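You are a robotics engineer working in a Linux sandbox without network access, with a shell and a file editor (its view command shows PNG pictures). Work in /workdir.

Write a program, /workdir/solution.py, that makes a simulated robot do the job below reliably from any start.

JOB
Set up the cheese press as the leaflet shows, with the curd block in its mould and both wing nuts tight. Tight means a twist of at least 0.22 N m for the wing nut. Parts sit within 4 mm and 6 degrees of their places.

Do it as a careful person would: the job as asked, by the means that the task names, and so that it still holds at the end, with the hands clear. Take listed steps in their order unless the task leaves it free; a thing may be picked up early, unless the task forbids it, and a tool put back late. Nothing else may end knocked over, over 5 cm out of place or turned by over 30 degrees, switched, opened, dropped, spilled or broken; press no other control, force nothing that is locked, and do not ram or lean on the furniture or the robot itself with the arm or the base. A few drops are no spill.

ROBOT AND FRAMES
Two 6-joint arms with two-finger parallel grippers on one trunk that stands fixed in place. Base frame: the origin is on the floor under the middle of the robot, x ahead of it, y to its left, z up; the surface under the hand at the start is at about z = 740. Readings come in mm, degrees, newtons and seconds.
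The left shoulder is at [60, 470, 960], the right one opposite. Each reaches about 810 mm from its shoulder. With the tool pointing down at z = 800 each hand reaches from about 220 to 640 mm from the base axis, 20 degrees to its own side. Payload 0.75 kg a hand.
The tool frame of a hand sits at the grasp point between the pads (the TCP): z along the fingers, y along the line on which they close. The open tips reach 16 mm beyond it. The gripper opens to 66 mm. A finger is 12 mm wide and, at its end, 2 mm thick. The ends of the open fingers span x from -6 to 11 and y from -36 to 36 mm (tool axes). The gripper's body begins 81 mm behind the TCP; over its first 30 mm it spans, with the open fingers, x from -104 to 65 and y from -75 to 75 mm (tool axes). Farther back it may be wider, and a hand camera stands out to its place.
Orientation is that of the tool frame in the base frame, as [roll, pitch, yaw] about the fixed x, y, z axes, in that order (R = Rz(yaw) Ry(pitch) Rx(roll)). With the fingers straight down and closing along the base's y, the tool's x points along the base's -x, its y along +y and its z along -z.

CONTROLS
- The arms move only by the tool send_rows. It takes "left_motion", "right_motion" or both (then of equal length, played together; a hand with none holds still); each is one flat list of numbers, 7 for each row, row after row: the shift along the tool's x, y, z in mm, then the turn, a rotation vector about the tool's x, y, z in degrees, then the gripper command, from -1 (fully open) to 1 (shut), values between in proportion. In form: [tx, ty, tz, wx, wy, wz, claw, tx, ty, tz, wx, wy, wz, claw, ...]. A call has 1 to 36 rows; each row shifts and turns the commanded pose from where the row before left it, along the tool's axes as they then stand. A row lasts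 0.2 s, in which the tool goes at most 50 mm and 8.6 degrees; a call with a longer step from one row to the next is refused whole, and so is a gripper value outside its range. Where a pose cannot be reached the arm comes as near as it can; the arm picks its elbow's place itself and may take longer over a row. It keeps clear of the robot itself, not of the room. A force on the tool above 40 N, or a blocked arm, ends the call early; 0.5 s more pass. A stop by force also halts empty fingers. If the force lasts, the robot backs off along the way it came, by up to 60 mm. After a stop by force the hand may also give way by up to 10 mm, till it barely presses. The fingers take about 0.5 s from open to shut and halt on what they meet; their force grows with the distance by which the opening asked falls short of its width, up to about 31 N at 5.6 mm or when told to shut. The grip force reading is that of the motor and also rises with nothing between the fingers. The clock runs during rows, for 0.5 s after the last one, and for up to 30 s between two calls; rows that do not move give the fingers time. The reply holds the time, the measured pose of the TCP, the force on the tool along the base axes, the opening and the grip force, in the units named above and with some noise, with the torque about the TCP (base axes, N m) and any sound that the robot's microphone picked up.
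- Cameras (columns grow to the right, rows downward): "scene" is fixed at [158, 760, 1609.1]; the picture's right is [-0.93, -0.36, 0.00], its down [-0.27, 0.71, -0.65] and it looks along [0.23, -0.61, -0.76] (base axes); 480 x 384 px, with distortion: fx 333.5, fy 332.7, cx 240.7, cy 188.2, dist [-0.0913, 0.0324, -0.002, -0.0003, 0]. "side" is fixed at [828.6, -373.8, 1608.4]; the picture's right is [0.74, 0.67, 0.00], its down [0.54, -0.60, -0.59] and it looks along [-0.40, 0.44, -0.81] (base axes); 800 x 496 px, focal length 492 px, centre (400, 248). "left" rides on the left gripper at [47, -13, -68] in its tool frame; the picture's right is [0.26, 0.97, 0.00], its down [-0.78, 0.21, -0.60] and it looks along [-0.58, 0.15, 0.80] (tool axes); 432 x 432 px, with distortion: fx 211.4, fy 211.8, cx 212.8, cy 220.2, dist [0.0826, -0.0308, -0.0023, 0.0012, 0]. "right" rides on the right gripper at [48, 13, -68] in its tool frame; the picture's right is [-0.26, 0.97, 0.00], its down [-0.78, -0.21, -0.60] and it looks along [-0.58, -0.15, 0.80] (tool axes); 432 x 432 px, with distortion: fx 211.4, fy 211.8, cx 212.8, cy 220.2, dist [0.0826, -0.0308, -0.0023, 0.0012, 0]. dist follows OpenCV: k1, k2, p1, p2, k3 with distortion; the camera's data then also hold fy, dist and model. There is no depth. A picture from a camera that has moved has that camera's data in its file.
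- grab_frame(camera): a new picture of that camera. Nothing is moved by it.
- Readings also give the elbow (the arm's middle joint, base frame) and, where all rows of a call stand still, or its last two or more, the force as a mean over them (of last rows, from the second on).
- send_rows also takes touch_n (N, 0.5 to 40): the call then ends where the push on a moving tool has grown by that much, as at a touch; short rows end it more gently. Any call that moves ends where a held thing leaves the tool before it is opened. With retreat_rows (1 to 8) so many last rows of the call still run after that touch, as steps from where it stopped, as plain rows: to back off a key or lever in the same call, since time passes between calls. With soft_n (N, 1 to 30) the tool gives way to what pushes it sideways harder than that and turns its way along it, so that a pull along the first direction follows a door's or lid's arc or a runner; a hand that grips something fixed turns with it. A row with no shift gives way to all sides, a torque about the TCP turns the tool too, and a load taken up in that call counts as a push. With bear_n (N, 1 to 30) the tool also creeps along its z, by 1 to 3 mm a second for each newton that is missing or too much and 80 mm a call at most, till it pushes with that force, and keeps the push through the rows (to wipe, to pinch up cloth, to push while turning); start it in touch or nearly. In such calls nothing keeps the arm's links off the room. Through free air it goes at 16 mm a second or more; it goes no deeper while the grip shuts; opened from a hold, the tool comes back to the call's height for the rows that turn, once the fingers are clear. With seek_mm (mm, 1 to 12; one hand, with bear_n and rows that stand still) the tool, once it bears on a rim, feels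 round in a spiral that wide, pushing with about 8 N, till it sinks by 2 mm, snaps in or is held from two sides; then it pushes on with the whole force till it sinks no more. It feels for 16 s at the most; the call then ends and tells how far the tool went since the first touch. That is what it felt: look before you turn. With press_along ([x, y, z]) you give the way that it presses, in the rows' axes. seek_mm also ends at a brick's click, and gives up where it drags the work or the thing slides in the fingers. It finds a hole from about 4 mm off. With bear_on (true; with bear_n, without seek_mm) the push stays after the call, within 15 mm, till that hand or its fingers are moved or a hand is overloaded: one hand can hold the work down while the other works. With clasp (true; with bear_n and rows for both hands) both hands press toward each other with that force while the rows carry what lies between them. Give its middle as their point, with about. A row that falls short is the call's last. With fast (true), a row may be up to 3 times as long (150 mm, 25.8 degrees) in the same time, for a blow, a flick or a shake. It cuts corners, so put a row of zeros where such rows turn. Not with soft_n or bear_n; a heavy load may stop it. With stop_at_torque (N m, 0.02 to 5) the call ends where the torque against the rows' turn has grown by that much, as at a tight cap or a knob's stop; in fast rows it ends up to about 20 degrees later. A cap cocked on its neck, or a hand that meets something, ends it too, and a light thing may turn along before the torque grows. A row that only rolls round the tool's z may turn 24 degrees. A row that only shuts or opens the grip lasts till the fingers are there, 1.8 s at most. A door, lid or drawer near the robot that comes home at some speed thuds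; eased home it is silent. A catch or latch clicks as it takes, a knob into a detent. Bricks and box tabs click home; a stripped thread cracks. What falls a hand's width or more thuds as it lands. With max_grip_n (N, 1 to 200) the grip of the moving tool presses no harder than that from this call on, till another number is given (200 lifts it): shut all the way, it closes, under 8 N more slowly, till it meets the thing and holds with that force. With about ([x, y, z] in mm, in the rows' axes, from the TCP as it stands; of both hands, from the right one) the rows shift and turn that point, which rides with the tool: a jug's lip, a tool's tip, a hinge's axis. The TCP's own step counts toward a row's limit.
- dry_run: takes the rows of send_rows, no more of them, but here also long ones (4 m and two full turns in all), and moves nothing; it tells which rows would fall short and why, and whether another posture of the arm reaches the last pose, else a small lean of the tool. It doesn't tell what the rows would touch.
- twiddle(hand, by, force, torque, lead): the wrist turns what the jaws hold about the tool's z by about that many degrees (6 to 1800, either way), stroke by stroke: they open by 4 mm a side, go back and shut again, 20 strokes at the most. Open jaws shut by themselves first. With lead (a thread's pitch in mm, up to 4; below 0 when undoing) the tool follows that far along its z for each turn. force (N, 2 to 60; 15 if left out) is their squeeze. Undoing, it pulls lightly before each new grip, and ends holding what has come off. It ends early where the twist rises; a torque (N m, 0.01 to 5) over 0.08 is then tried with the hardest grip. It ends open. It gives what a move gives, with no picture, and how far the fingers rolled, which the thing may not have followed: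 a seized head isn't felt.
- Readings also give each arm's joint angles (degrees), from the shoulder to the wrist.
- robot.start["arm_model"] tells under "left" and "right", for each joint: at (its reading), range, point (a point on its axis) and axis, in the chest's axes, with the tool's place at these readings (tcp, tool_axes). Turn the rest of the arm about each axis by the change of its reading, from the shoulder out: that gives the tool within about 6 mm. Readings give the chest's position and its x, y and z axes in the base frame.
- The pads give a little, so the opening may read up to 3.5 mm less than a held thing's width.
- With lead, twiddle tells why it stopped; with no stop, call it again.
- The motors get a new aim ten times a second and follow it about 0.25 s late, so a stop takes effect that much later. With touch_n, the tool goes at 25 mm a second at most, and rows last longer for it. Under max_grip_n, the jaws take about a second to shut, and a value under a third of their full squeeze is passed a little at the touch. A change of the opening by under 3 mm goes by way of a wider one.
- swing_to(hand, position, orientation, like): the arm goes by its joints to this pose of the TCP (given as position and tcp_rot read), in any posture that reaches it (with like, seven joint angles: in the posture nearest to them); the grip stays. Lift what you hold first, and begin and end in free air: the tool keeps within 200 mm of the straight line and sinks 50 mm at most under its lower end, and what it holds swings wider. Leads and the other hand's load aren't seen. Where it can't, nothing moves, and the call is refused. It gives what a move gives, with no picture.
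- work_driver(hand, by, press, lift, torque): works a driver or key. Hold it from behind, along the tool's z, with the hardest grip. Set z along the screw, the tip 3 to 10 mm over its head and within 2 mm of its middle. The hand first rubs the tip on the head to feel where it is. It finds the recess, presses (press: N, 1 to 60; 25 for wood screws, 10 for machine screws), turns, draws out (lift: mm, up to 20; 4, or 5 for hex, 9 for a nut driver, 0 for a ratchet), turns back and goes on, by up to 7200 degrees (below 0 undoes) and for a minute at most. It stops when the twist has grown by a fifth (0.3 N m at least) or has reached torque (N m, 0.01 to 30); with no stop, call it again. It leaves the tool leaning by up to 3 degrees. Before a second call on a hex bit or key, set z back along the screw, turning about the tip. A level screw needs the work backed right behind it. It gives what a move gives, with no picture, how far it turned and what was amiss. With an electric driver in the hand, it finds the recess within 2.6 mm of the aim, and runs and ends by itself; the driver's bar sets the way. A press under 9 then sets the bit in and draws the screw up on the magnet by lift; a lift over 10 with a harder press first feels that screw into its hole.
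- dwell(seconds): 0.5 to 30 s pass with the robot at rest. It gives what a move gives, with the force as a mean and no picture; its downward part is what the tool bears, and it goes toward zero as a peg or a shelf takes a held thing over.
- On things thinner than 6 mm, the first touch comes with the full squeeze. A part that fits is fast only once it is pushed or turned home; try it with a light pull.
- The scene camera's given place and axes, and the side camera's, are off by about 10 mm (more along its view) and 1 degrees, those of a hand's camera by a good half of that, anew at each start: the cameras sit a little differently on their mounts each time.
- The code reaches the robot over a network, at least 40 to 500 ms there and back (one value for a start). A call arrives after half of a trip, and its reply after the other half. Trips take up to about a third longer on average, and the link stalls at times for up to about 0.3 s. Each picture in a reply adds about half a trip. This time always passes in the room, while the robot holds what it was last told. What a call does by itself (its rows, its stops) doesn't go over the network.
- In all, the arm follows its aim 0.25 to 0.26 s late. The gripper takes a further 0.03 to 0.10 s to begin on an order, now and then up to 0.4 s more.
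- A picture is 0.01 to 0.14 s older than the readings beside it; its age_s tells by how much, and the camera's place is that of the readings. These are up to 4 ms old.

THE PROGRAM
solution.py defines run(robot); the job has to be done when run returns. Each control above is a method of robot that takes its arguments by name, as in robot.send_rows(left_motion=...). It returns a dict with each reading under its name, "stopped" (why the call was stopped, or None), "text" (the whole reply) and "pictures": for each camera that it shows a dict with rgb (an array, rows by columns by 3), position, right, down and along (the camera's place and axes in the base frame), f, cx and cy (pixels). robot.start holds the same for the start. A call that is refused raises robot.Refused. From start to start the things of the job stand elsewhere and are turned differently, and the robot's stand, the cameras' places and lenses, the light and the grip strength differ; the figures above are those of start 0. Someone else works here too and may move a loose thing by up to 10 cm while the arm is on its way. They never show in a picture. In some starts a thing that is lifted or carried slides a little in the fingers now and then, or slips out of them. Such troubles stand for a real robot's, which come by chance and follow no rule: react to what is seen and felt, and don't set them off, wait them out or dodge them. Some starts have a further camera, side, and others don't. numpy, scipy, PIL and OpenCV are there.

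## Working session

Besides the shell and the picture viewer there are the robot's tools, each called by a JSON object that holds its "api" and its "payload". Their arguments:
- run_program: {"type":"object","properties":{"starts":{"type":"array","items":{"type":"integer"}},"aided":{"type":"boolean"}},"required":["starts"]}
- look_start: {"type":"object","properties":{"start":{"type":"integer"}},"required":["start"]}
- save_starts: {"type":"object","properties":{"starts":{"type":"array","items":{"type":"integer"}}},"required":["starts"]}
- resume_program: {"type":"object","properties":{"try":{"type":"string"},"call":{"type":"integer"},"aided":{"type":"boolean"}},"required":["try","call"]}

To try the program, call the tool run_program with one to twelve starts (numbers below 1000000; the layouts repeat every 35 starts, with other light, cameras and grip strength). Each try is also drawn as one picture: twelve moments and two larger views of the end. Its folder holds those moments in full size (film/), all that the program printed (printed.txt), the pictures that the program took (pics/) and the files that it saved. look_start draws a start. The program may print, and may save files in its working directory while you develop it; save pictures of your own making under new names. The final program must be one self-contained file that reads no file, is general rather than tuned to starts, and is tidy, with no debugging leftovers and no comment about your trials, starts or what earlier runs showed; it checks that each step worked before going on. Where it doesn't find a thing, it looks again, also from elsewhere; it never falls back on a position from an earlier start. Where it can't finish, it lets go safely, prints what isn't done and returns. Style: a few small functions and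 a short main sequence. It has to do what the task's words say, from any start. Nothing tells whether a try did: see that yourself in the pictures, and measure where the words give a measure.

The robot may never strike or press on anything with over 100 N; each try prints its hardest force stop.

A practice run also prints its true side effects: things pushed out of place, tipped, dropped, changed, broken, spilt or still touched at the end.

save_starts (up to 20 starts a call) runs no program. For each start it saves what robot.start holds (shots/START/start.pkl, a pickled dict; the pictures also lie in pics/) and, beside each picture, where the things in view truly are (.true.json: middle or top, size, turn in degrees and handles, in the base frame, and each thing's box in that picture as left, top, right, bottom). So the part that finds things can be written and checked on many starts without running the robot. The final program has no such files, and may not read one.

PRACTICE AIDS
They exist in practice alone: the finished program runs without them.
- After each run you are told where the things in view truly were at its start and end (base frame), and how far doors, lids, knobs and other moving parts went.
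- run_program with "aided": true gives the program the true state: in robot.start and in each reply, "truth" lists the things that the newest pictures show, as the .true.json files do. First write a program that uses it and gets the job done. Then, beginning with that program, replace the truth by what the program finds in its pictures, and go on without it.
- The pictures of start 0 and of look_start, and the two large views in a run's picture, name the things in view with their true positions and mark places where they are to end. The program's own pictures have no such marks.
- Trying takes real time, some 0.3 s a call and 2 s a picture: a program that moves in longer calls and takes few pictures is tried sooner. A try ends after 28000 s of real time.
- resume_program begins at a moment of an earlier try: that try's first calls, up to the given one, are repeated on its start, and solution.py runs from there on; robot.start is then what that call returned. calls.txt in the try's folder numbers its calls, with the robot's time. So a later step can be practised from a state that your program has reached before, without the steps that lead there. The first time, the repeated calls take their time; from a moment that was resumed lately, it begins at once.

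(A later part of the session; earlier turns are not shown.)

```bash
cd /workdir; cat src/a_geometry.py src/b_shapes.py src/c_view.py
```

```text
"""Sets up the cheese press: grid, mould, curd, press block, cross bar, sleeves and wing nuts."""
import math
from collections import namedtuple
from contextlib import suppress
from functools import lru_cache
from itertools import islice, permutations, product

import cv2
import numpy as np
from numpy.linalg import inv, norm
from scipy.spatial import ConvexHull
from scipy.spatial.transform import Rotation

TABLE = 740.0


# ---------------------------------------------------------------- poses (4 x 4, mm and degrees)

def shift(x=0.0, y=0.0, z=0.0):
    pose = np.eye(4)
    pose[:3, 3] = x, y, z
    return pose


def turn(axis, angle):
    i, j = {"x": (1, 2), "y": (2, 0), "z": (0, 1)}[axis]
    pose = np.eye(4)
    pose[i, i] = pose[j, j] = math.cos(math.radians(angle))
    pose[j, i] = math.sin(math.radians(angle))
    pose[i, j] = -pose[j, i]
    return pose


def frame(position, axes):
    pose = shift(*position)
    pose[:3, :3] = axes
    return pose


def twist(step):
    """The pose given by a shift and a rotation vector."""
    return frame(step[:3], cv2.Rodrigues(np.radians(step[3:]))[0])


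def untwist(pose):
    return np.r_[pose[:3, 3], Rotation.from_matrix(pose[:3, :3]).as_rotvec(degrees=True)]


def apply(pose, points):
    return np.asarray(points) @ pose[:3, :3].T + pose[:3, 3]


def flat(x, y, yaw, z=TABLE):
    return shift(x, y, z) @ turn("z", yaw)


def upright(pose):
    return flat(*pose[:2, 3], heading(pose[:, 0]), pose[2, 3])


def heading(vector):
    return math.degrees(math.atan2(vector[1], vector[0]))


def line(start, end, pace=40.0):
    """Poses from `start` straight to `end`, at most `pace` mm apart."""
    change = untwist(inv(start) @ end)
    count = math.ceil(max(norm(change[:3]) / pace, norm(change[3:]) / 7, 0.01))
    return [start @ twist(change * (i + 1) / count) for i in range(count)]


def downward(lean=0.0):
    """Tool axes for fingers that point down, and by `lean` along x."""
    return turn("y", 180 - lean)


# ---------------------------------------------------------------- shapes

def prism(outline, low, high):
    return np.array([(x, y, z) for x, y in outline for z in (low, high)], float)


def box(length, width, low, high, x=0.0, y=0.0):
    return prism([(x + a * length / 2, y + b * width / 2) for a in (1, -1) for b in (1, -1)], low, high)


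def slab(profile, thickness):
    return np.array([(x, y, z) for x, z in profile for y in (thickness / 2, -thickness / 2)], float)


def ring(diameter, z, x=0.0, y=0.0, sides=16):
    angles = np.arange(sides) * 2 * np.pi / sides
    return np.c_[x + diameter / 2 * np.cos(angles), y + diameter / 2 * np.sin(angles), np.full(sides, z)]


def cylinder(diameter, low, high, x=0.0, sides=16):
    return prism(ring(diameter, 0, x, 0, sides)[:, :2], low, high)


def mirrored(solid, *signs):
    return [np.array(solid, float) * (a, b, 1) for a, b in signs]


class Shape:
    """Convex solids, sampled along their edges and along closed lines drawn on their tops."""

    def __init__(self, solids, lines=(), step=2.0):
        hulls = [ConvexHull(solid) for solid in solids]
        planes = [np.unique(hull.equations.round(6), axis=0) for hull in hulls]
        self.planes = np.array([np.resize(p, (max(map(len, planes)), 4)) for p in planes])
        self.solids = solids
        self.corners = np.vstack(solids)
        self.radius = norm(self.corners, axis=1).max()
        edges = [(a, b, (0, 0, 1), (0, 0, -1)) for line in lines for a, b in zip(line, np.roll(line, 1, 0))]
        for hull in hulls:
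            normals = hull.equations[:, :3]
            edges += [(*hull.points[np.intersect1d(face, hull.simplices[j])], normals[i], normals[j])
                      for i, face in enumerate(hull.simplices) for j in hull.neighbors[i]
                      if j > i and normals[i] @ normals[j] < 0.9999]
        samples = []
        for a, b, left, right in edges:
            count = max(1, round(norm(b - a) / step))
            samples += [(a + (b - a) * (i + 0.5) / count, (b - a) / norm(b - a), left, right) for i in range(count)]
        self.points, self.tangents, self.left, self.right = np.array(samples, float).transpose(1, 0, 2)
        _, sparse = np.unique((self.points / 7).round(), axis=0, return_index=True)
        self.probes = np.r_[self.points[sparse], self.corners]

    def keep(self, chosen):
        self.points, self.tangents, self.left, self.right = (
            values[chosen] for values in (self.points, self.tangents, self.left, self.right))

    def heights(self, points):
        """How far each point lies outside each plane of each solid."""
        return self.planes[..., :3] @ np.transpose(points) + self.planes[..., 3:]

    def distances(self, points):
        return self.heights(points).max(1).min(0)

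    def hides(self, points, eye, margin=-0.15):
        far, near = self.heights(points) - margin, self.heights([eye]) - margin
        crossing = far / np.where(far == near, 1e-9, far - near)
        entered, left = np.where(far > 0, crossing, 0).max(1), np.where(near > 0, crossing, 1).min(1)
        return (~((far > 0) & (near > 0)).any(1) & (entered < left)).any(0)

    def outline(self, eye):
        """Indices of the edge points that show from `eye`."""
        left, right = [((eye - self.points) * side).sum(1) > 0 for side in (self.left, self.right)]
        sharp = (self.left * self.right).sum(1) < 0.8
        index = np.flatnonzero((left ^ right) | (left & right & sharp))
        return index[~self.hides(self.points[index], eye)]


ENDS, SIDES = ((1, 1), (-1, 1)), ((1, 1), (1, -1))
CORNERS = ((1, 1), (1, -1), (-1, 1), (-1, -1))
ROD, ROD_TOP = 88.0, 175.0
GUIDE = ((0, 33.5), (3.7, 33.5), (3.7, 51.8), (0.7, 56.8), (0, 56.8))
WING = ((8, 2.7), (20.6, 9.3), (23, 17.3), (19.9, 23.4), (12.4, 21.4), (8, 12.5))
SHAPES = {
    "base": Shape([box(247.6, 147.8, 3.6, 32), box(143.7, 103.3, 32, 34.3)]
                  + mirrored(cylinder(7.8, 32, ROD_TOP, ROD), *ENDS)
                  + mirrored(cylinder(14.7, 32, 38.8, ROD, 6), *ENDS)
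                  + mirrored([(x, 34.4 - d, z) for d, z in GUIDE for x in (34, 57)], *CORNERS)
                  + mirrored([(57 - d, y, z) for d, z in GUIDE for y in (15.8, 34.4)], *CORNERS), step=3),
    "grid": Shape([box(104, 58, 0, 12)], [ring(4.8, 12, 13.4 * i, 17.1 * j, 6) for i in range(-3, 4) for j in (-1, 0, 1)]),
    "mould": Shape(mirrored(box(104, 3.3, 0, 50, 0, 27.35), *SIDES) + mirrored(box(3.3, 51.4, 0, 50, 50.35), *ENDS)),
    "curd": Shape([np.r_[box(90, 44, 0, 40), box(92, 44, 1, 39), box(90, 46, 1, 39)]]),
    "block": Shape([box(94, 48, 0, 12.6), box(62.6, 22.1, 12.6, 40)]),
    "bar": Shape([box(220, 36, 0, 18)], [ring(10, 18, ROD), ring(10, 18, -ROD)]),
    "sleeve": Shape([cylinder(22, 0, 20, sides=24)], [ring(9.5, 20)], step=1.5),
    "nut": Shape([cylinder(18, 0, 11.4)] + mirrored(slab(WING, 4), *ENDS), [ring(8.4, 11.4)], step=1.5),
    "board": Shape([box(140, 90, 0, 12)], step=3),
    "leaflet": Shape([[(x, y + d, z) for x in (210, -210) for y, z in ((-96, 2), (39, 265)) for d in (0, 2)]], step=8),
}
FINGER = ((-0.8, 0, 14.5), (8.8, 0, 14.5), (-0.8, 2.5, 14.5), (8.8, 2.5, 14.5),
          (-34.6, 9.2, -81), (-34.6, 42, -81), (28.5, 42.4, -81), (20, 9.2, -81))


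def fingers(width):
    return mirrored(np.add(FINGER, (0, width / 2 - 0.5, 0)), *SIDES)



@lru_cache(None)
def hand(width):
    """The fingers at an opening, with the gripper's rail, the wrist, the block on one side and the camera on the other."""
    knuckle = [(x, y + width / 2, -42) for x in (-27, 27) for y in (4, 22)]
    return Shape([np.r_[finger, wide] for finger, wide in zip(fingers(width), mirrored(knuckle, *SIDES))]
                 + [box(58, 150, -105, -76, -4), box(76, 70, -240, -105)]
                 + [slab(((-100, -90), (-108, -118), (-64, -137), (-35, -128), (-35, -110), (-72, -90)), 48),
                    slab(((25, -80), (54, -69), (65, -82), (51, -94), (25, -90)), 50)], step=5)

# ---------------------------------------------------------------- pictures

def camera_pose(picture):
    axes = np.c_[picture["right"], picture["down"], picture["along"]]
    return frame(picture["position"], Rotation.from_matrix(axes).as_matrix())


def sample(image, pixels):
    return cv2.remap(image, pixels.astype(np.float32), None, cv2.INTER_LINEAR, borderMode=cv2.BORDER_REPLICATE)


class View:
    """A hand camera's picture. `pose` is where the camera truly was; `blind` covers the fingers and the rim."""

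    def __init__(self, picture):
        self.rgb = picture["rgb"]
        self.pose = np.eye(4)
        self.focal = np.array([picture["f"], picture.get("fy", picture["f"])])
        self.centre = np.array([picture["cx"], picture["cy"]])
        self.dist = np.array(picture.get("dist", np.zeros(5)), float)
        self.smooth = cv2.GaussianBlur(self.rgb.astype(np.float32), (0, 0), 0.7)
        red, green, blue = (self.smooth / 130).transpose(2, 0, 1)
        self.features = np.dstack([(red + green + blue) * 0.23, (red - green) * 2.5, (red + green - 2 * blue) * 0.75])
        self.blind = np.zeros(red.shape, np.float32)
        self.tints = None

    def rays(self, pixels):
        matrix = np.r_[np.c_[np.diag(self.focal), self.centre], [[0, 0, 1]]]
        ideal = cv2.undistortPoints(np.array(pixels, float).reshape(-1, 1, 2), matrix, self.dist)[:, 0]
        return np.c_[ideal, np.ones(len(ideal))] @ self.pose[:3, :3].T

    def ground(self, pixels, z):
        rays = self.rays(pixels)
        return self.pose[:3, 3] + rays * (z - self.pose[2, 3]) / np.minimum(rays[:, 2:], -0.05)

    def project(self, points):
        local = apply(inv(self.pose), points)
        x, y = [local[..., i] / np.maximum(local[..., 2], 1) for i in (0, 1)]
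        k1, k2, p1, p2, k3 = self.dist
        r = np.minimum(x * x + y * y, 3)
        gain = 1 + r * (k1 + r * (k2 + r * k3))
        return np.stack([x * gain + 2 * p1 * x * y + p2 * (r + 2 * x * x),
                         y * gain + 2 * p2 * x * y + p1 * (r + 2 * y * y)], -1) * self.focal + self.centre

    def cover(self, shape, pose):
        """Marks what the shape hides, and the picture's rim, as blind."""
        rows, columns = self.blind.shape
        grid = np.mgrid[:rows:2, :columns:2][::-1].reshape(2, -1).T + 0.5
        eye = self.pose[:3, 3]
        hidden = shape.hides(apply(inv(pose), eye + 300 * self.rays(grid)), apply(inv(pose), eye), 1.0)
        self.blind = cv2.resize(hidden.reshape(-1, (columns + 1) // 2).astype(np.float32), (columns, rows))
        self.blind[:2] = self.blind[-2:] = self.blind[:, :2] = self.blind[:, -2:] = 1

    def outline(self, shape, pose, others=()):
        """Visible edge points of a shape, their pixels and normals, and the share of the outline that they make up."""
        eye = self.pose[:3, 3]
        index = shape.outline(apply(inv(pose), eye))
        points = apply(pose, shape.points[index])
        pixels = self.project(points)
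        along = self.project(points + 0.1 * shape.tangents[index] @ pose[:3, :3].T) - pixels
        normals = along[:, ::-1] * (1, -1) / (norm(along, axis=1, keepdims=True) + 1e-9)
        seen = sample(self.blind, pixels[None])[0] < 0.1
        for other, place in others:
            seen &= ~other.hides(apply(inv(place), points), apply(inv(place), eye), 0.3)
        return shape.points[index[seen]], pixels[seen], normals[seen], seen.mean()

    def edges(self, pixels, normals, span):
        """Offset and weight of the likeliest edge along each normal."""
        offsets = np.arange(-span - 1, span + 1.01, 0.5)
        line = pixels[:, None] + offsets[:, None] * normals[:, None]
        colours = cv2.remap(self.features, line.astype(np.float32), None, cv2.INTER_CUBIC, borderMode=cv2.BORDER_REPLICATE)
        slope = norm(colours[:, 2:] - colours[:, :-2], axis=2)
        before, here, after, offsets = slope[:, :-2], slope[:, 1:-1], slope[:, 2:], offsets[2:-2]
        peaks = (here >= after) & (here > before) & (sample(self.blind, line)[:, 2:-2] < 0.1)
        score = peaks * np.sqrt(here) * np.exp(-(offsets / span) ** 2)
        best = np.arange(len(score)), score.argmax(1)
        a, b, c = before[best], here[best], after[best]
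        fine = 0.25 * np.clip((a - c) / np.minimum(a - 2 * b + c, -1e-6), -1, 1)
        return offsets[best[1]] + fine, np.clip(b / 0.12, 0, 1) ** 2 * peaks[best]

    def fit(self, shape, pose, spread, others=(), prior=None, spans=(6, 4, 3, 2, 2)):
        """Pulls a pose onto the picture's edges, within `spread` (mm and degrees, own axes) of the prior."""
        prior = pose if prior is None else prior
        stiffness = np.diag(np.array(spread, float) ** -2)
        for span in spans:
            points, pixels, normals, share = self.outline(shape, pose, others)
            if len(points) < 12:
                return Sighting(pose, 0.0, 0.0, stiffness * 0)
            offsets, weights = self.edges(pixels, normals, span)
            goals = pixels + offsets[:, None] * normals
            nudged = np.array([points] + [apply(twist(step), points) for step in np.eye(6) * 0.01])
            for _ in range(3):
                errors = ((goals - self.project(apply(pose, nudged))) * normals).sum(2)
                slopes = (errors[0] - errors[1:]) * 100
                weighted = slopes * weights / (1 + (4 * errors[0] / span) ** 2) / (span / 2) ** 2
                information = weighted @ slopes.T
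                pull = weighted @ errors[0] - stiffness @ untwist(inv(prior) @ pose)
                pose = pose @ twist(np.linalg.solve(information + stiffness, pull))
        return Sighting(pose, np.mean(weights * (abs(errors[0]) < 1)), share, information)

    def mask(self, kind):
        """Where the picture has the colours of this kind of part, judged against the table's colour."""
        if self.tints is None:
            red, green, blue = np.log(self.smooth + 8).transpose(2, 0, 1)
            tints = np.array([red - green, green - blue, green])
            table = (abs(tints[0] - 0.07) < 0.1) & (abs(tints[1] - 0.45) < 0.2) & (self.blind == 0)
            self.tints = tints - np.median(tints[:, table | ~table.any()], axis=1)[:, None, None]
        hits = np.any([colour(*self.tints) for colour in COLOURS[kind]], axis=0)
        return (hits & (self.blind == 0)).astype(np.uint8)

    def silhouette(self, shape, pose):
        image = np.zeros(self.blind.shape, np.uint8)
        for solid in shape.solids:
            pixels = np.clip(self.project(apply(pose, solid)), -2000, 2000)
            cv2.fillConvexPoly(image, cv2.convexHull((pixels * 4).round().astype(np.int32)), 1, shift=2)
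        return image

    def agreement(self, kind, pose, others=()):
        """The share of the part's silhouette that has its colour, less the share just around it."""
        clear, mask = self.blind == 0, self.mask(kind)
        inside = self.silhouette(SHAPES[kind], pose)
        around = cv2.dilate(inside, np.ones((9, 9))) > cv2.dilate(inside, np.ones((3, 3)))
        for other, place in others:
            clear &= (self.silhouette(other, place) == 0) | (inside & mask > 0)
        inside = cv2.erode(inside, np.ones((2, 2))) > 0
        return mask[inside & clear].sum() / ((inside & clear).sum() + 1) - mask[around & clear].sum() / ((around & clear).sum() + 1)

    def guesses(self, kind, z, taken, count):
        """Level poses at which the part best fills a patch of its colour, away from the `taken` pixels."""
        shape, mask = SHAPES[kind], self.mask(kind)
        grain = max(shape.radius / 20, 1.5)
        scale = self.focal[0] / (self.pose[2, 3] - z)
        pitch = max(round(grain * scale * 0.8), 2)
        patches = np.zeros_like(mask)
        for contour in cv2.findContours(mask & ~taken, cv2.RETR_EXTERNAL, cv2.CHAIN_APPROX_SIMPLE)[0]:
            if 0.03 < cv2.contourArea(contour) / (shape.radius * scale) ** 2 < (12 if shape.radius < 40 else np.inf):
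                cv2.fillConvexPoly(patches, cv2.convexHull(contour), 1)
        seeds = np.argwhere(patches[::pitch, ::pitch])[:, ::-1] * pitch
        usable = np.flatnonzero(shape.points[:, 2] < (32.1 if kind == "base" else np.inf))
        usable = usable[abs(shape.points[usable, :2]).max(1) > (73 if kind == "base" else 0)]
        index = usable[np.linspace(0, len(usable) - 1, 60).astype(int)]
        spots = self.ground(np.r_[seeds, [self.centre]], z + shape.points[index, 2].mean())[:-1] * (1, 1, 0) + (0, 0, z)
        spots = spots[(spots[:, 0] > 200) & (spots[:, 0] < 860) & (abs(spots[:, 1]) < 650)][:20000]
        if not len(spots):
            return []
        outward = shape.left[index] + shape.right[index]
        outward *= grain / (norm(outward, axis=1, keepdims=True) + 1e-9)
        probes = np.r_[shape.points[index] - 0.5 * outward, shape.points[index] + 1.5 * outward]
        signs = cv2.GaussianBlur((2.0 * mask - 1).astype(np.float32) * (1 - self.blind), (0, 0), pitch * 0.5)
        yaws = {"sleeve": [0], "leaflet": range(-120, -59, 4)}.get(kind, range(0, 180, 9))
        scores = np.array([sample(signs, self.project(spots[:, None] + apply(turn("z", yaw), probes)))
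                           @ np.repeat([1 / 60, -0.6 / 60], 60) for yaw in yaws])
        poses = []
        while len(poses) < count and scores.max() > 0.2:
            i, j = np.unravel_index(scores.argmax(), scores.shape)
            poses.append(shift(*spots[j]) @ turn("z", yaws[i]))
            scores[:, norm(spots - spots[j], axis=1) < max(shape.radius / 3, 18)] = 0
        return poses


def red(a, b, light):
    return a > 0.35


def blue(a, b, light):
    return (a < -0.17) & (b < -0.48)


def brass(a, b, light):
    return (b + 1.5 * a > 0.3) & (b > 0.08)


def wood(a, b, light):
    return (a - 0.15 * b > 0.07) & (a < 0.35) & (abs(b) < 0.22)


def white(a, b, light):
    return (b < -0.17) & (abs(a + 0.05) < 0.12) & (light > -0.55)


def grey(a, b, light):
    return (b < -0.24) & (abs(a + 0.08) < 0.12) & (light < -0.35)


COLOURS = {"leaflet": [white], "base": [wood, white], "bar": [red], "board": [wood], "mould": [white],
           "curd": [white], "grid": [blue], "block": [wood], "nut": [brass], "sleeve": [grey]}
Sighting = namedtuple("Sighting", "pose quality share information")


def find_mount(picture, nominal, width):
    """The camera's true pose in the tool frame, from where the open fingers show."""
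    view, tips = View(picture), Shape(fingers(width), step=1.5)
    view.pose, eye = nominal, nominal[:3, 3]
    points, pixels, normals, _ = view.outline(tips, np.eye(4))
    outward = [~tips.hides(eye + 300 * view.rays(pixels + side * normals), eye, 0) for side in (2, -2)]
    rim = (outward[0] ^ outward[1]) & (points[:, 2] > -24)
    points, normals = points[rim], (normals * np.where(outward[0], 2, -2)[:, None])[rim]
    moves = np.mgrid[-14:15, -14:15, -18:19:2].reshape(3, -1).T @ nominal[:3, :3].T
    light = cv2.GaussianBlur(np.log(view.smooth.max(2) + 20), (0, 0), 2)
    pixels = view.project(points + moves[:, None])
    move = moves[(sample(light, pixels + normals) - sample(light, pixels - normals)).mean(1).argmax()]
    tips.keep(np.isin(tips.points, points).all(1))
    return inv(view.fit(tips, shift(*move), (5, 5, 5, 0.1, 0.1, 0.1)).pose) @ nominal
```

```bash
cd /workdir; cat src/d_arm.py src/e_scene.py
```

```text
# ---------------------------------------------------------------- the arms

OPEN, CRUISE = 66.0, 990.0
FRICTION = np.array([0.15, 0.68, 0.4, 0.12, 0.15, 0.16])
LOWEST, HIGHEST = np.array([[-120, -150, 9, -150, 11, -172], [120, -8, 150, 150, 122, 172]])


class Mishap(Exception):
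    """Something went otherwise than planned. The step is tried again after a fresh look."""


class Stuck(Exception):
    """The job cannot go on."""


class Arm:
    """`joints` are as read and `offset` makes them true. The motors' `aim` leads them by `sag` and by friction."""

    def __init__(self, robot, side):
        self.robot, self.side, self.sign = robot, side, 1 if side == "left" else -1
        model = robot.start["arm_model"][side]
        chest = frame(robot.start["chest position"], np.transpose(robot.start["chest axes"]))
        points = apply(chest, [model["point"][1], model["point"][3], model["point"][5], model["tcp"]])
        self.shoulder, self.links = points[0], norm(np.diff(points, axis=0), axis=1)
        self.offset, self.sag, self.way = np.zeros((3, 6))
        self.opening, self.least_width = OPEN, -math.inf
        self.read(robot.start)
        self.aim = self.goal = self.joints
        picture = robot.start["pictures"][side]
        self.nominal = inv(self.pose) @ camera_pose(picture)
        self.mount = find_mount(picture, self.nominal, self.width)

    def forward(self, q):
        upper, fore, last = self.links
        return (shift(*self.shoulder) @ turn("z", q[0]) @ turn("y", q[1]) @ shift(upper) @ turn("y", q[2]) @ shift(fore)
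                @ turn("x", q[3]) @ turn("y", q[4]) @ turn("x", q[5]) @ shift(last) @ turn("y", 90))

    def inverse(self, pose):
        upper, fore, last = self.links
        x, y, z = pose[:3, 3] - last * pose[:3, 2] - self.shoulder
        span = math.hypot(x, y, z)
        bend = math.acos(min((span ** 2 - upper ** 2 - fore ** 2) / (2 * upper * fore), 1))
        pitch = -math.asin(z / span) - math.atan2(fore * math.sin(bend), upper + fore * math.cos(bend))
        arm = np.degrees([math.atan2(y, x), pitch, bend])
        m = (turn("z", arm[0]) @ turn("y", arm[1] + arm[2])).T @ pose @ turn("y", -90)
        return np.r_[arm, np.degrees([math.atan2(m[1, 0], -m[2, 0]), math.acos(m[0, 0]), math.atan2(m[0, 1], m[0, 2])])]

    def true_pose(self, joints):
        return self.forward(joints + self.offset)

    @property
    def pose(self):
        return self.true_pose(self.joints)

    @property
    def lag(self):
        return norm((self.true_pose(self.goal) - self.pose)[:3, 3])

    def solve(self, pose):
        return self.inverse(pose) - self.offset

    def slack(self, pose):
        """Degrees between the joints at this pose and the nearest limit; below zero if it is out of reach."""
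        joints = self.solve(pose)
        return min((joints - LOWEST).min(), (HIGHEST - joints).min())

    def bearing(self, spot):
        return heading(spot[:2] - self.shoulder[:2])

    def read(self, reply):
        self.stopped, self.width = reply["stopped"], reply[self.side + "_grip_width"]
        self.force, self.torque = reply[self.side + "_wrist_force"], reply[self.side + "_wrist_torque"]
        axes = Rotation.from_euler("xyz", reply[self.side + "_tcp_rot"], degrees=True).as_matrix()
        self.joints = self.inverse(frame(reply[self.side + "_position"], axes))

    def steps(self, aim, count):
        poses = [self.forward(q) for q in np.linspace(self.aim, aim, count + 1)]
        return np.array([untwist(inv(a) @ b) for a, b in zip(poses, poses[1:])])

    def send(self, aims, pace=7.8, **options):
        """Plays the joint aims as rows. False if the robot stopped early."""
        rows = []
        for aim in aims:
            steps = self.steps(aim, 6)
            count = math.ceil(6 * max(norm(steps[:, :3], axis=1).max() / 44, norm(steps[:, 3:], axis=1).max() / pace, 0.01))
            rows += [[*step, 1 - 2 * self.opening / OPEN] for step in self.steps(aim, count).round(6).tolist()]
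            self.aim = aim
        for i in range(0, len(rows), 36):
            self.read(self.robot.send_rows(**{self.side + "_motion": sum(rows[i:i + 36], [])}, **options))
            if self.stopped:
                self.aim, self.goal, self.way = self.joints, self.joints, np.zeros(6)
            if self.width < self.least_width:
                self.least_width = -math.inf
                raise Mishap("the part has left the fingers")
            if self.stopped:
                return False
        return True

    def steer(self, goals, free=True, **options):
        """Goes through joint goals, leading each joint against its friction. In free air it learns the sag."""
        aims = []
        for goal in goals:
            self.way = np.where(abs(goal - self.goal) > 0.02, np.sign(goal - self.goal), self.way)
            self.goal = goal
            aims.append(goal + self.sag + FRICTION * self.way)
        arrived = self.send(aims, **options)
        if free:
            self.sag = np.clip(self.sag + 0.4 * np.clip(self.goal - self.joints, -1, 1), -2.5, 2.5)
            if not arrived or self.lag > 18:
                self.aim, self.goal = self.joints + self.sag * arrived, self.joints
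                raise Mishap("the arm was held up")
        return arrived

    def follow(self, poses, free=True, **options):
        return self.steer(map(self.solve, poses), free, **options)

    def move(self, pose, pace=40.0, free=True, **options):
        return self.follow(line(self.pose, pose, pace), free, **options)

    def settle(self, pose, tolerance=0.5):
        """Comes down to the pose, then trims the waist and the wrist until the tool is plumb with it."""
        if self.pose[2, 3] > pose[2, 3] + 14:
            self.move(shift(z=10) @ pose, 10)
        self.sink(pose)
        self.trim(pose, tolerance)

    def trim(self, pose, tolerance):
        sag = self.sag.copy()
        for _ in range(7):
            error = (pose - self.pose)[:2, 3]
            if norm(error) < tolerance:
                return
            slopes = [(self.true_pose(self.joints + step) - self.pose)[:2, 3] for step in np.eye(6)[[0, 4]]]
            self.sag[[0, 4]] += np.clip(np.linalg.solve(np.transpose(slopes), error), -0.3, 0.3)
            self.steer([self.goal], free=False)
        if norm(error) > 2:
            self.sag = sag

    def roll(self, angle, **options):
        """Turns the last joint alone, and returns the angle that it made."""
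        before, step = self.joints[5], np.eye(6)[5] * angle
        self.goal = self.goal + step
        self.send([self.aim + step], **options)
        return self.joints[5] - before

    def ease(self):
        """Stops pressing on whatever the tool has met."""
        if self.lag > 2.5:
            self.move(shift(z=0.3) @ self.pose, free=False)

    def sink(self, pose):
        """Goes straight down to the pose or until something bears the tool. Returns the height that is left."""
        height = self.pose[2, 3] - pose[2, 3]
        while 1 < (left := self.pose[2, 3] - pose[2, 3]) < height + 7:
            steps = height - np.linspace(0, min(0.7 * left + 0.3, 6), 4)[1:]
            height = steps[-1]
            if not self.follow([shift(z=z) @ pose for z in steps], free=False):
                break
        return self.pose[2, 3] - pose[2, 3]

    def wriggle(self, pose):
        """Sinks to the pose. Where the tool catches, it circles under light pressure. True if it gets there."""
        for radius in (2.5, 4, 5.5, 3, 4.5):
            if (height := self.sink(pose)) < 5:
                return True
            self.follow([shift(*apply(turn("z", 40 * i), (radius * min(i / 4, 1, 5 - i / 4), 0, height - 4)) + pose[:3, 3])
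                         @ turn("z", radius / 7 * math.sin(i * 0.47)) @ frame((0, 0, 0), pose[:3, :3]) for i in range(1, 21)], free=False)
        return self.sink(pose) < 5

    def lift(self, height, pace=20.0):
        self.move(self.above(self.pose, self.pose[2, 3] + height), pace)

    def above(self, pose, height=CRUISE):
        """The pose raised to a height, and drawn in as far as the reach asks for."""
        pose = shift(z=max(height - pose[2, 3], 0)) @ pose
        inward = shift(*apply(turn("z", self.bearing(pose[:2, 3])), (-4, 0, 0)))
        for _ in range(60):
            joints = self.solve(pose)
            if joints[2] > LOWEST[2] + 1 and (joints < HIGHEST - 1)[[1, 4]].all():
                break
            pose = inward @ pose
        return pose

    def travel(self, pose):
        """Up, across at cruising height, and down."""
        up, over = self.above(self.pose), self.above(pose)
        return self.follow(line(self.pose, up) + [over] + line(over, pose))

    def park(self):
        self.travel(flat(260, 480 * self.sign, 0, 1020) @ downward())

    def grip(self, opening, **options):
        self.opening = opening
        self.send([self.aim], **options)

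    def look(self):
        picture = self.robot.grab_frame(camera=self.side)["pictures"][self.side]
        view = View(picture)
        view.pose = self.mount
        view.cover(Shape(fingers(self.width), step=50), np.eye(4))
        self.joints = self.inverse(camera_pose(picture) @ inv(self.nominal))
        view.arm, view.joints, view.pose = self, self.joints, self.pose @ self.mount
        return view

# ---------------------------------------------------------------- finding the parts

LEVEL, ROUGH, TILTED = (10, 10, 1.5, 0.7, 0.7, 6), (15, 15, 15, 4, 4, 6), (10, 10, 8, 10, 10, 6)
SCATTER = np.random.default_rng(0).normal(size=(48, 6)) * np.resize((1, 1, 0.4), (48, 1))


class Part:
    def __init__(self, kind, pose):
        self.kind, self.shape, self.pose = kind, SHAPES[kind], pose
        self.seat = self.hold = None
        self.sightings, self.doubtful, self.missed = [], False, np.zeros(2)

    @property
    def spot(self):
        return self.pose[:2, 3]


def solids(parts, but=None):
    return [(part.shape, part.pose) for part in parts if part is not but]


def gap(shape, pose, others):
    """The least distance from a shape to the others; below zero where they overlap."""
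    least = 99.0
    for other, place in others:
        if norm(pose[:3, 3] - place[:3, 3]) < shape.radius + other.radius + 50:
            relative = inv(place) @ pose
            least = min(least, other.distances(apply(relative, shape.probes)).min(),
                        shape.distances(apply(inv(relative), other.probes)).min())
    return least


def sight(view, kind, pose, spread, others, prior=None):
    """Fits a part in a view, and scores the fit by its edges and colour."""
    shape = SHAPES[kind]
    spans = (8, 6, 4, 3, 2, 2) if shape.radius > 40 else (4, 3, 2, 2)
    found = view.fit(shape, pose, spread, others, prior, spans)
    return found._replace(quality=found.quality * view.agreement(kind, found.pose, others))


def search(view, kind, pose, spread, others):
    """The best of several fits that start round about the pose."""
    best = sight(view, kind, pose, spread, others)
    for step in SCATTER[:12 if kind == "base" else None] * np.minimum(spread, SHAPES[kind].radius / 5 * np.repeat((1, 9), 3)):
        if best.quality > 0.5 + 0.15 * (kind != "base"):
            break
        best = max(best, sight(view, kind, best.pose @ twist(step), spread, others, pose), key=lambda found: found.quality)
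    return best


def find(views, kind, known, count=1, spread=LEVEL):
    """The `count` best supported parts of a kind that lie on the table, clear of the known ones."""
    others, seen = solids(known), []
    spread = np.maximum(spread, TILTED) if kind == "curd" else spread
    for view in views:
        taken = np.zeros(view.blind.shape, np.uint8)
        for part in known:
            taken |= cv2.dilate(view.silhouette(part.shape, part.pose), np.ones((3, 3)))
        in_front = [(part.shape, part.pose) for part in known if part.kind in ("base", "mould", "curd")]
        for guess in view.guesses(kind, TABLE + 6 * (kind == "curd"), taken, count + 2):
            found = sight(view, kind, guess, spread, in_front)
            if found.quality > 0.27 and found.share > 0.2 and (taken & view.mask(kind) == 0).any():
                seen.append((view, found))
    parts = []
    while seen and len(parts) < count:
        weights = np.array([(s.quality - 0.15) * s.share for _, s in seen])
        spots = np.array([s.pose[:2, 3] for _, s in seen])
        distances = norm(spots[:, None] - spots, axis=2)
        near = distances < 12 + 3 * spread[2] * (kind != "curd") + SHAPES[kind].radius / 15
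        best = (near @ weights + weights).argmax()
        part = Part(kind, seen[best][1].pose)
        closest = {seen[i][0]: seen[i][1] for i in np.argsort(weights) if near[best, i]}
        if gap(part.shape, part.pose, others + solids(parts)) > -10 and not behind_leaflet(part, known):
            part.sightings = [(view, inv(view.pose) @ s.pose, s.information) for view, s in closest.items() if s.share > 0.4 or kind == "leaflet"]
            part.support = near[best] @ weights
            parts.append(part)
        seen = [s for s, distance in zip(seen, distances[best]) if distance > 15]
    return parts


def behind_leaflet(part, known):
    places = [apply(inv(other.pose), part.pose[:3, 3]) for other in known if other.kind == "leaflet"]
    return any(abs(x) < 230 and y > -96 for x, y, _ in places)


def calibrate(arms, parts):
    """Finds the joint offsets with which all sightings of each part agree and the parts lie flat on the table."""
    size = 6 * (len(arms) + len(parts))
    for tolerance in (60, 20, 8, 4, 3, 3):
        matrix, pull = np.zeros((size, size)), np.zeros(size)
        matrix[:12, :12], pull[:12] = np.eye(12) / 9, -np.concatenate([arm.offset for arm in arms]) / 9
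        for i, part in enumerate(parts):
            own = np.arange(6) + 6 * (len(arms) + i)
            level = flat(*part.spot, heading(part.pose[:, 0]))
            stiffness = np.array((99, 99, 10, 15, 15, 99) if part.kind in ("curd", "leaflet") else (99, 99, 0.4, 0.2, 0.2, 99)) ** -2.0
            matrix[own, own] += stiffness
            pull[own] -= stiffness * untwist(inv(level) @ part.pose)
            for view, local, information in part.sightings:
                arm = view.arm
                poses = [arm.true_pose(view.joints + nudge) @ arm.mount @ local for nudge in np.eye(7, 6, -1) * 0.01]
                half_turn = turn("z", 0 if poses[0][:3, 0] @ part.pose[:3, 0] > 0 else 180)
                errors = np.array([untwist(inv(pose) @ part.pose @ half_turn) for pose in poses])
                slopes = np.zeros((6, size))
                slopes[:, np.arange(6) + 6 * arms.index(arm)] = (errors[1:] - errors[0]).T * 100
                slopes[:, own] = np.kron(np.eye(2), half_turn[:3, :3])
                weight = inv(2 * inv(information + 1e-4 * np.eye(6)) + np.diag(np.repeat((0.7, 0.25), 3) ** 2))
                weight /= 1 + errors[0] @ weight @ errors[0] / tolerance ** 2
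                matrix += slopes.T @ weight @ slopes
                pull -= slopes.T @ weight @ errors[0]
        steps = np.linalg.solve(matrix, pull).reshape(-1, 6)
        for arm, step in zip(arms, steps):
            arm.offset += step
        for part, step in zip(parts, steps[len(arms):]):
            part.pose = part.pose @ twist(step)
```

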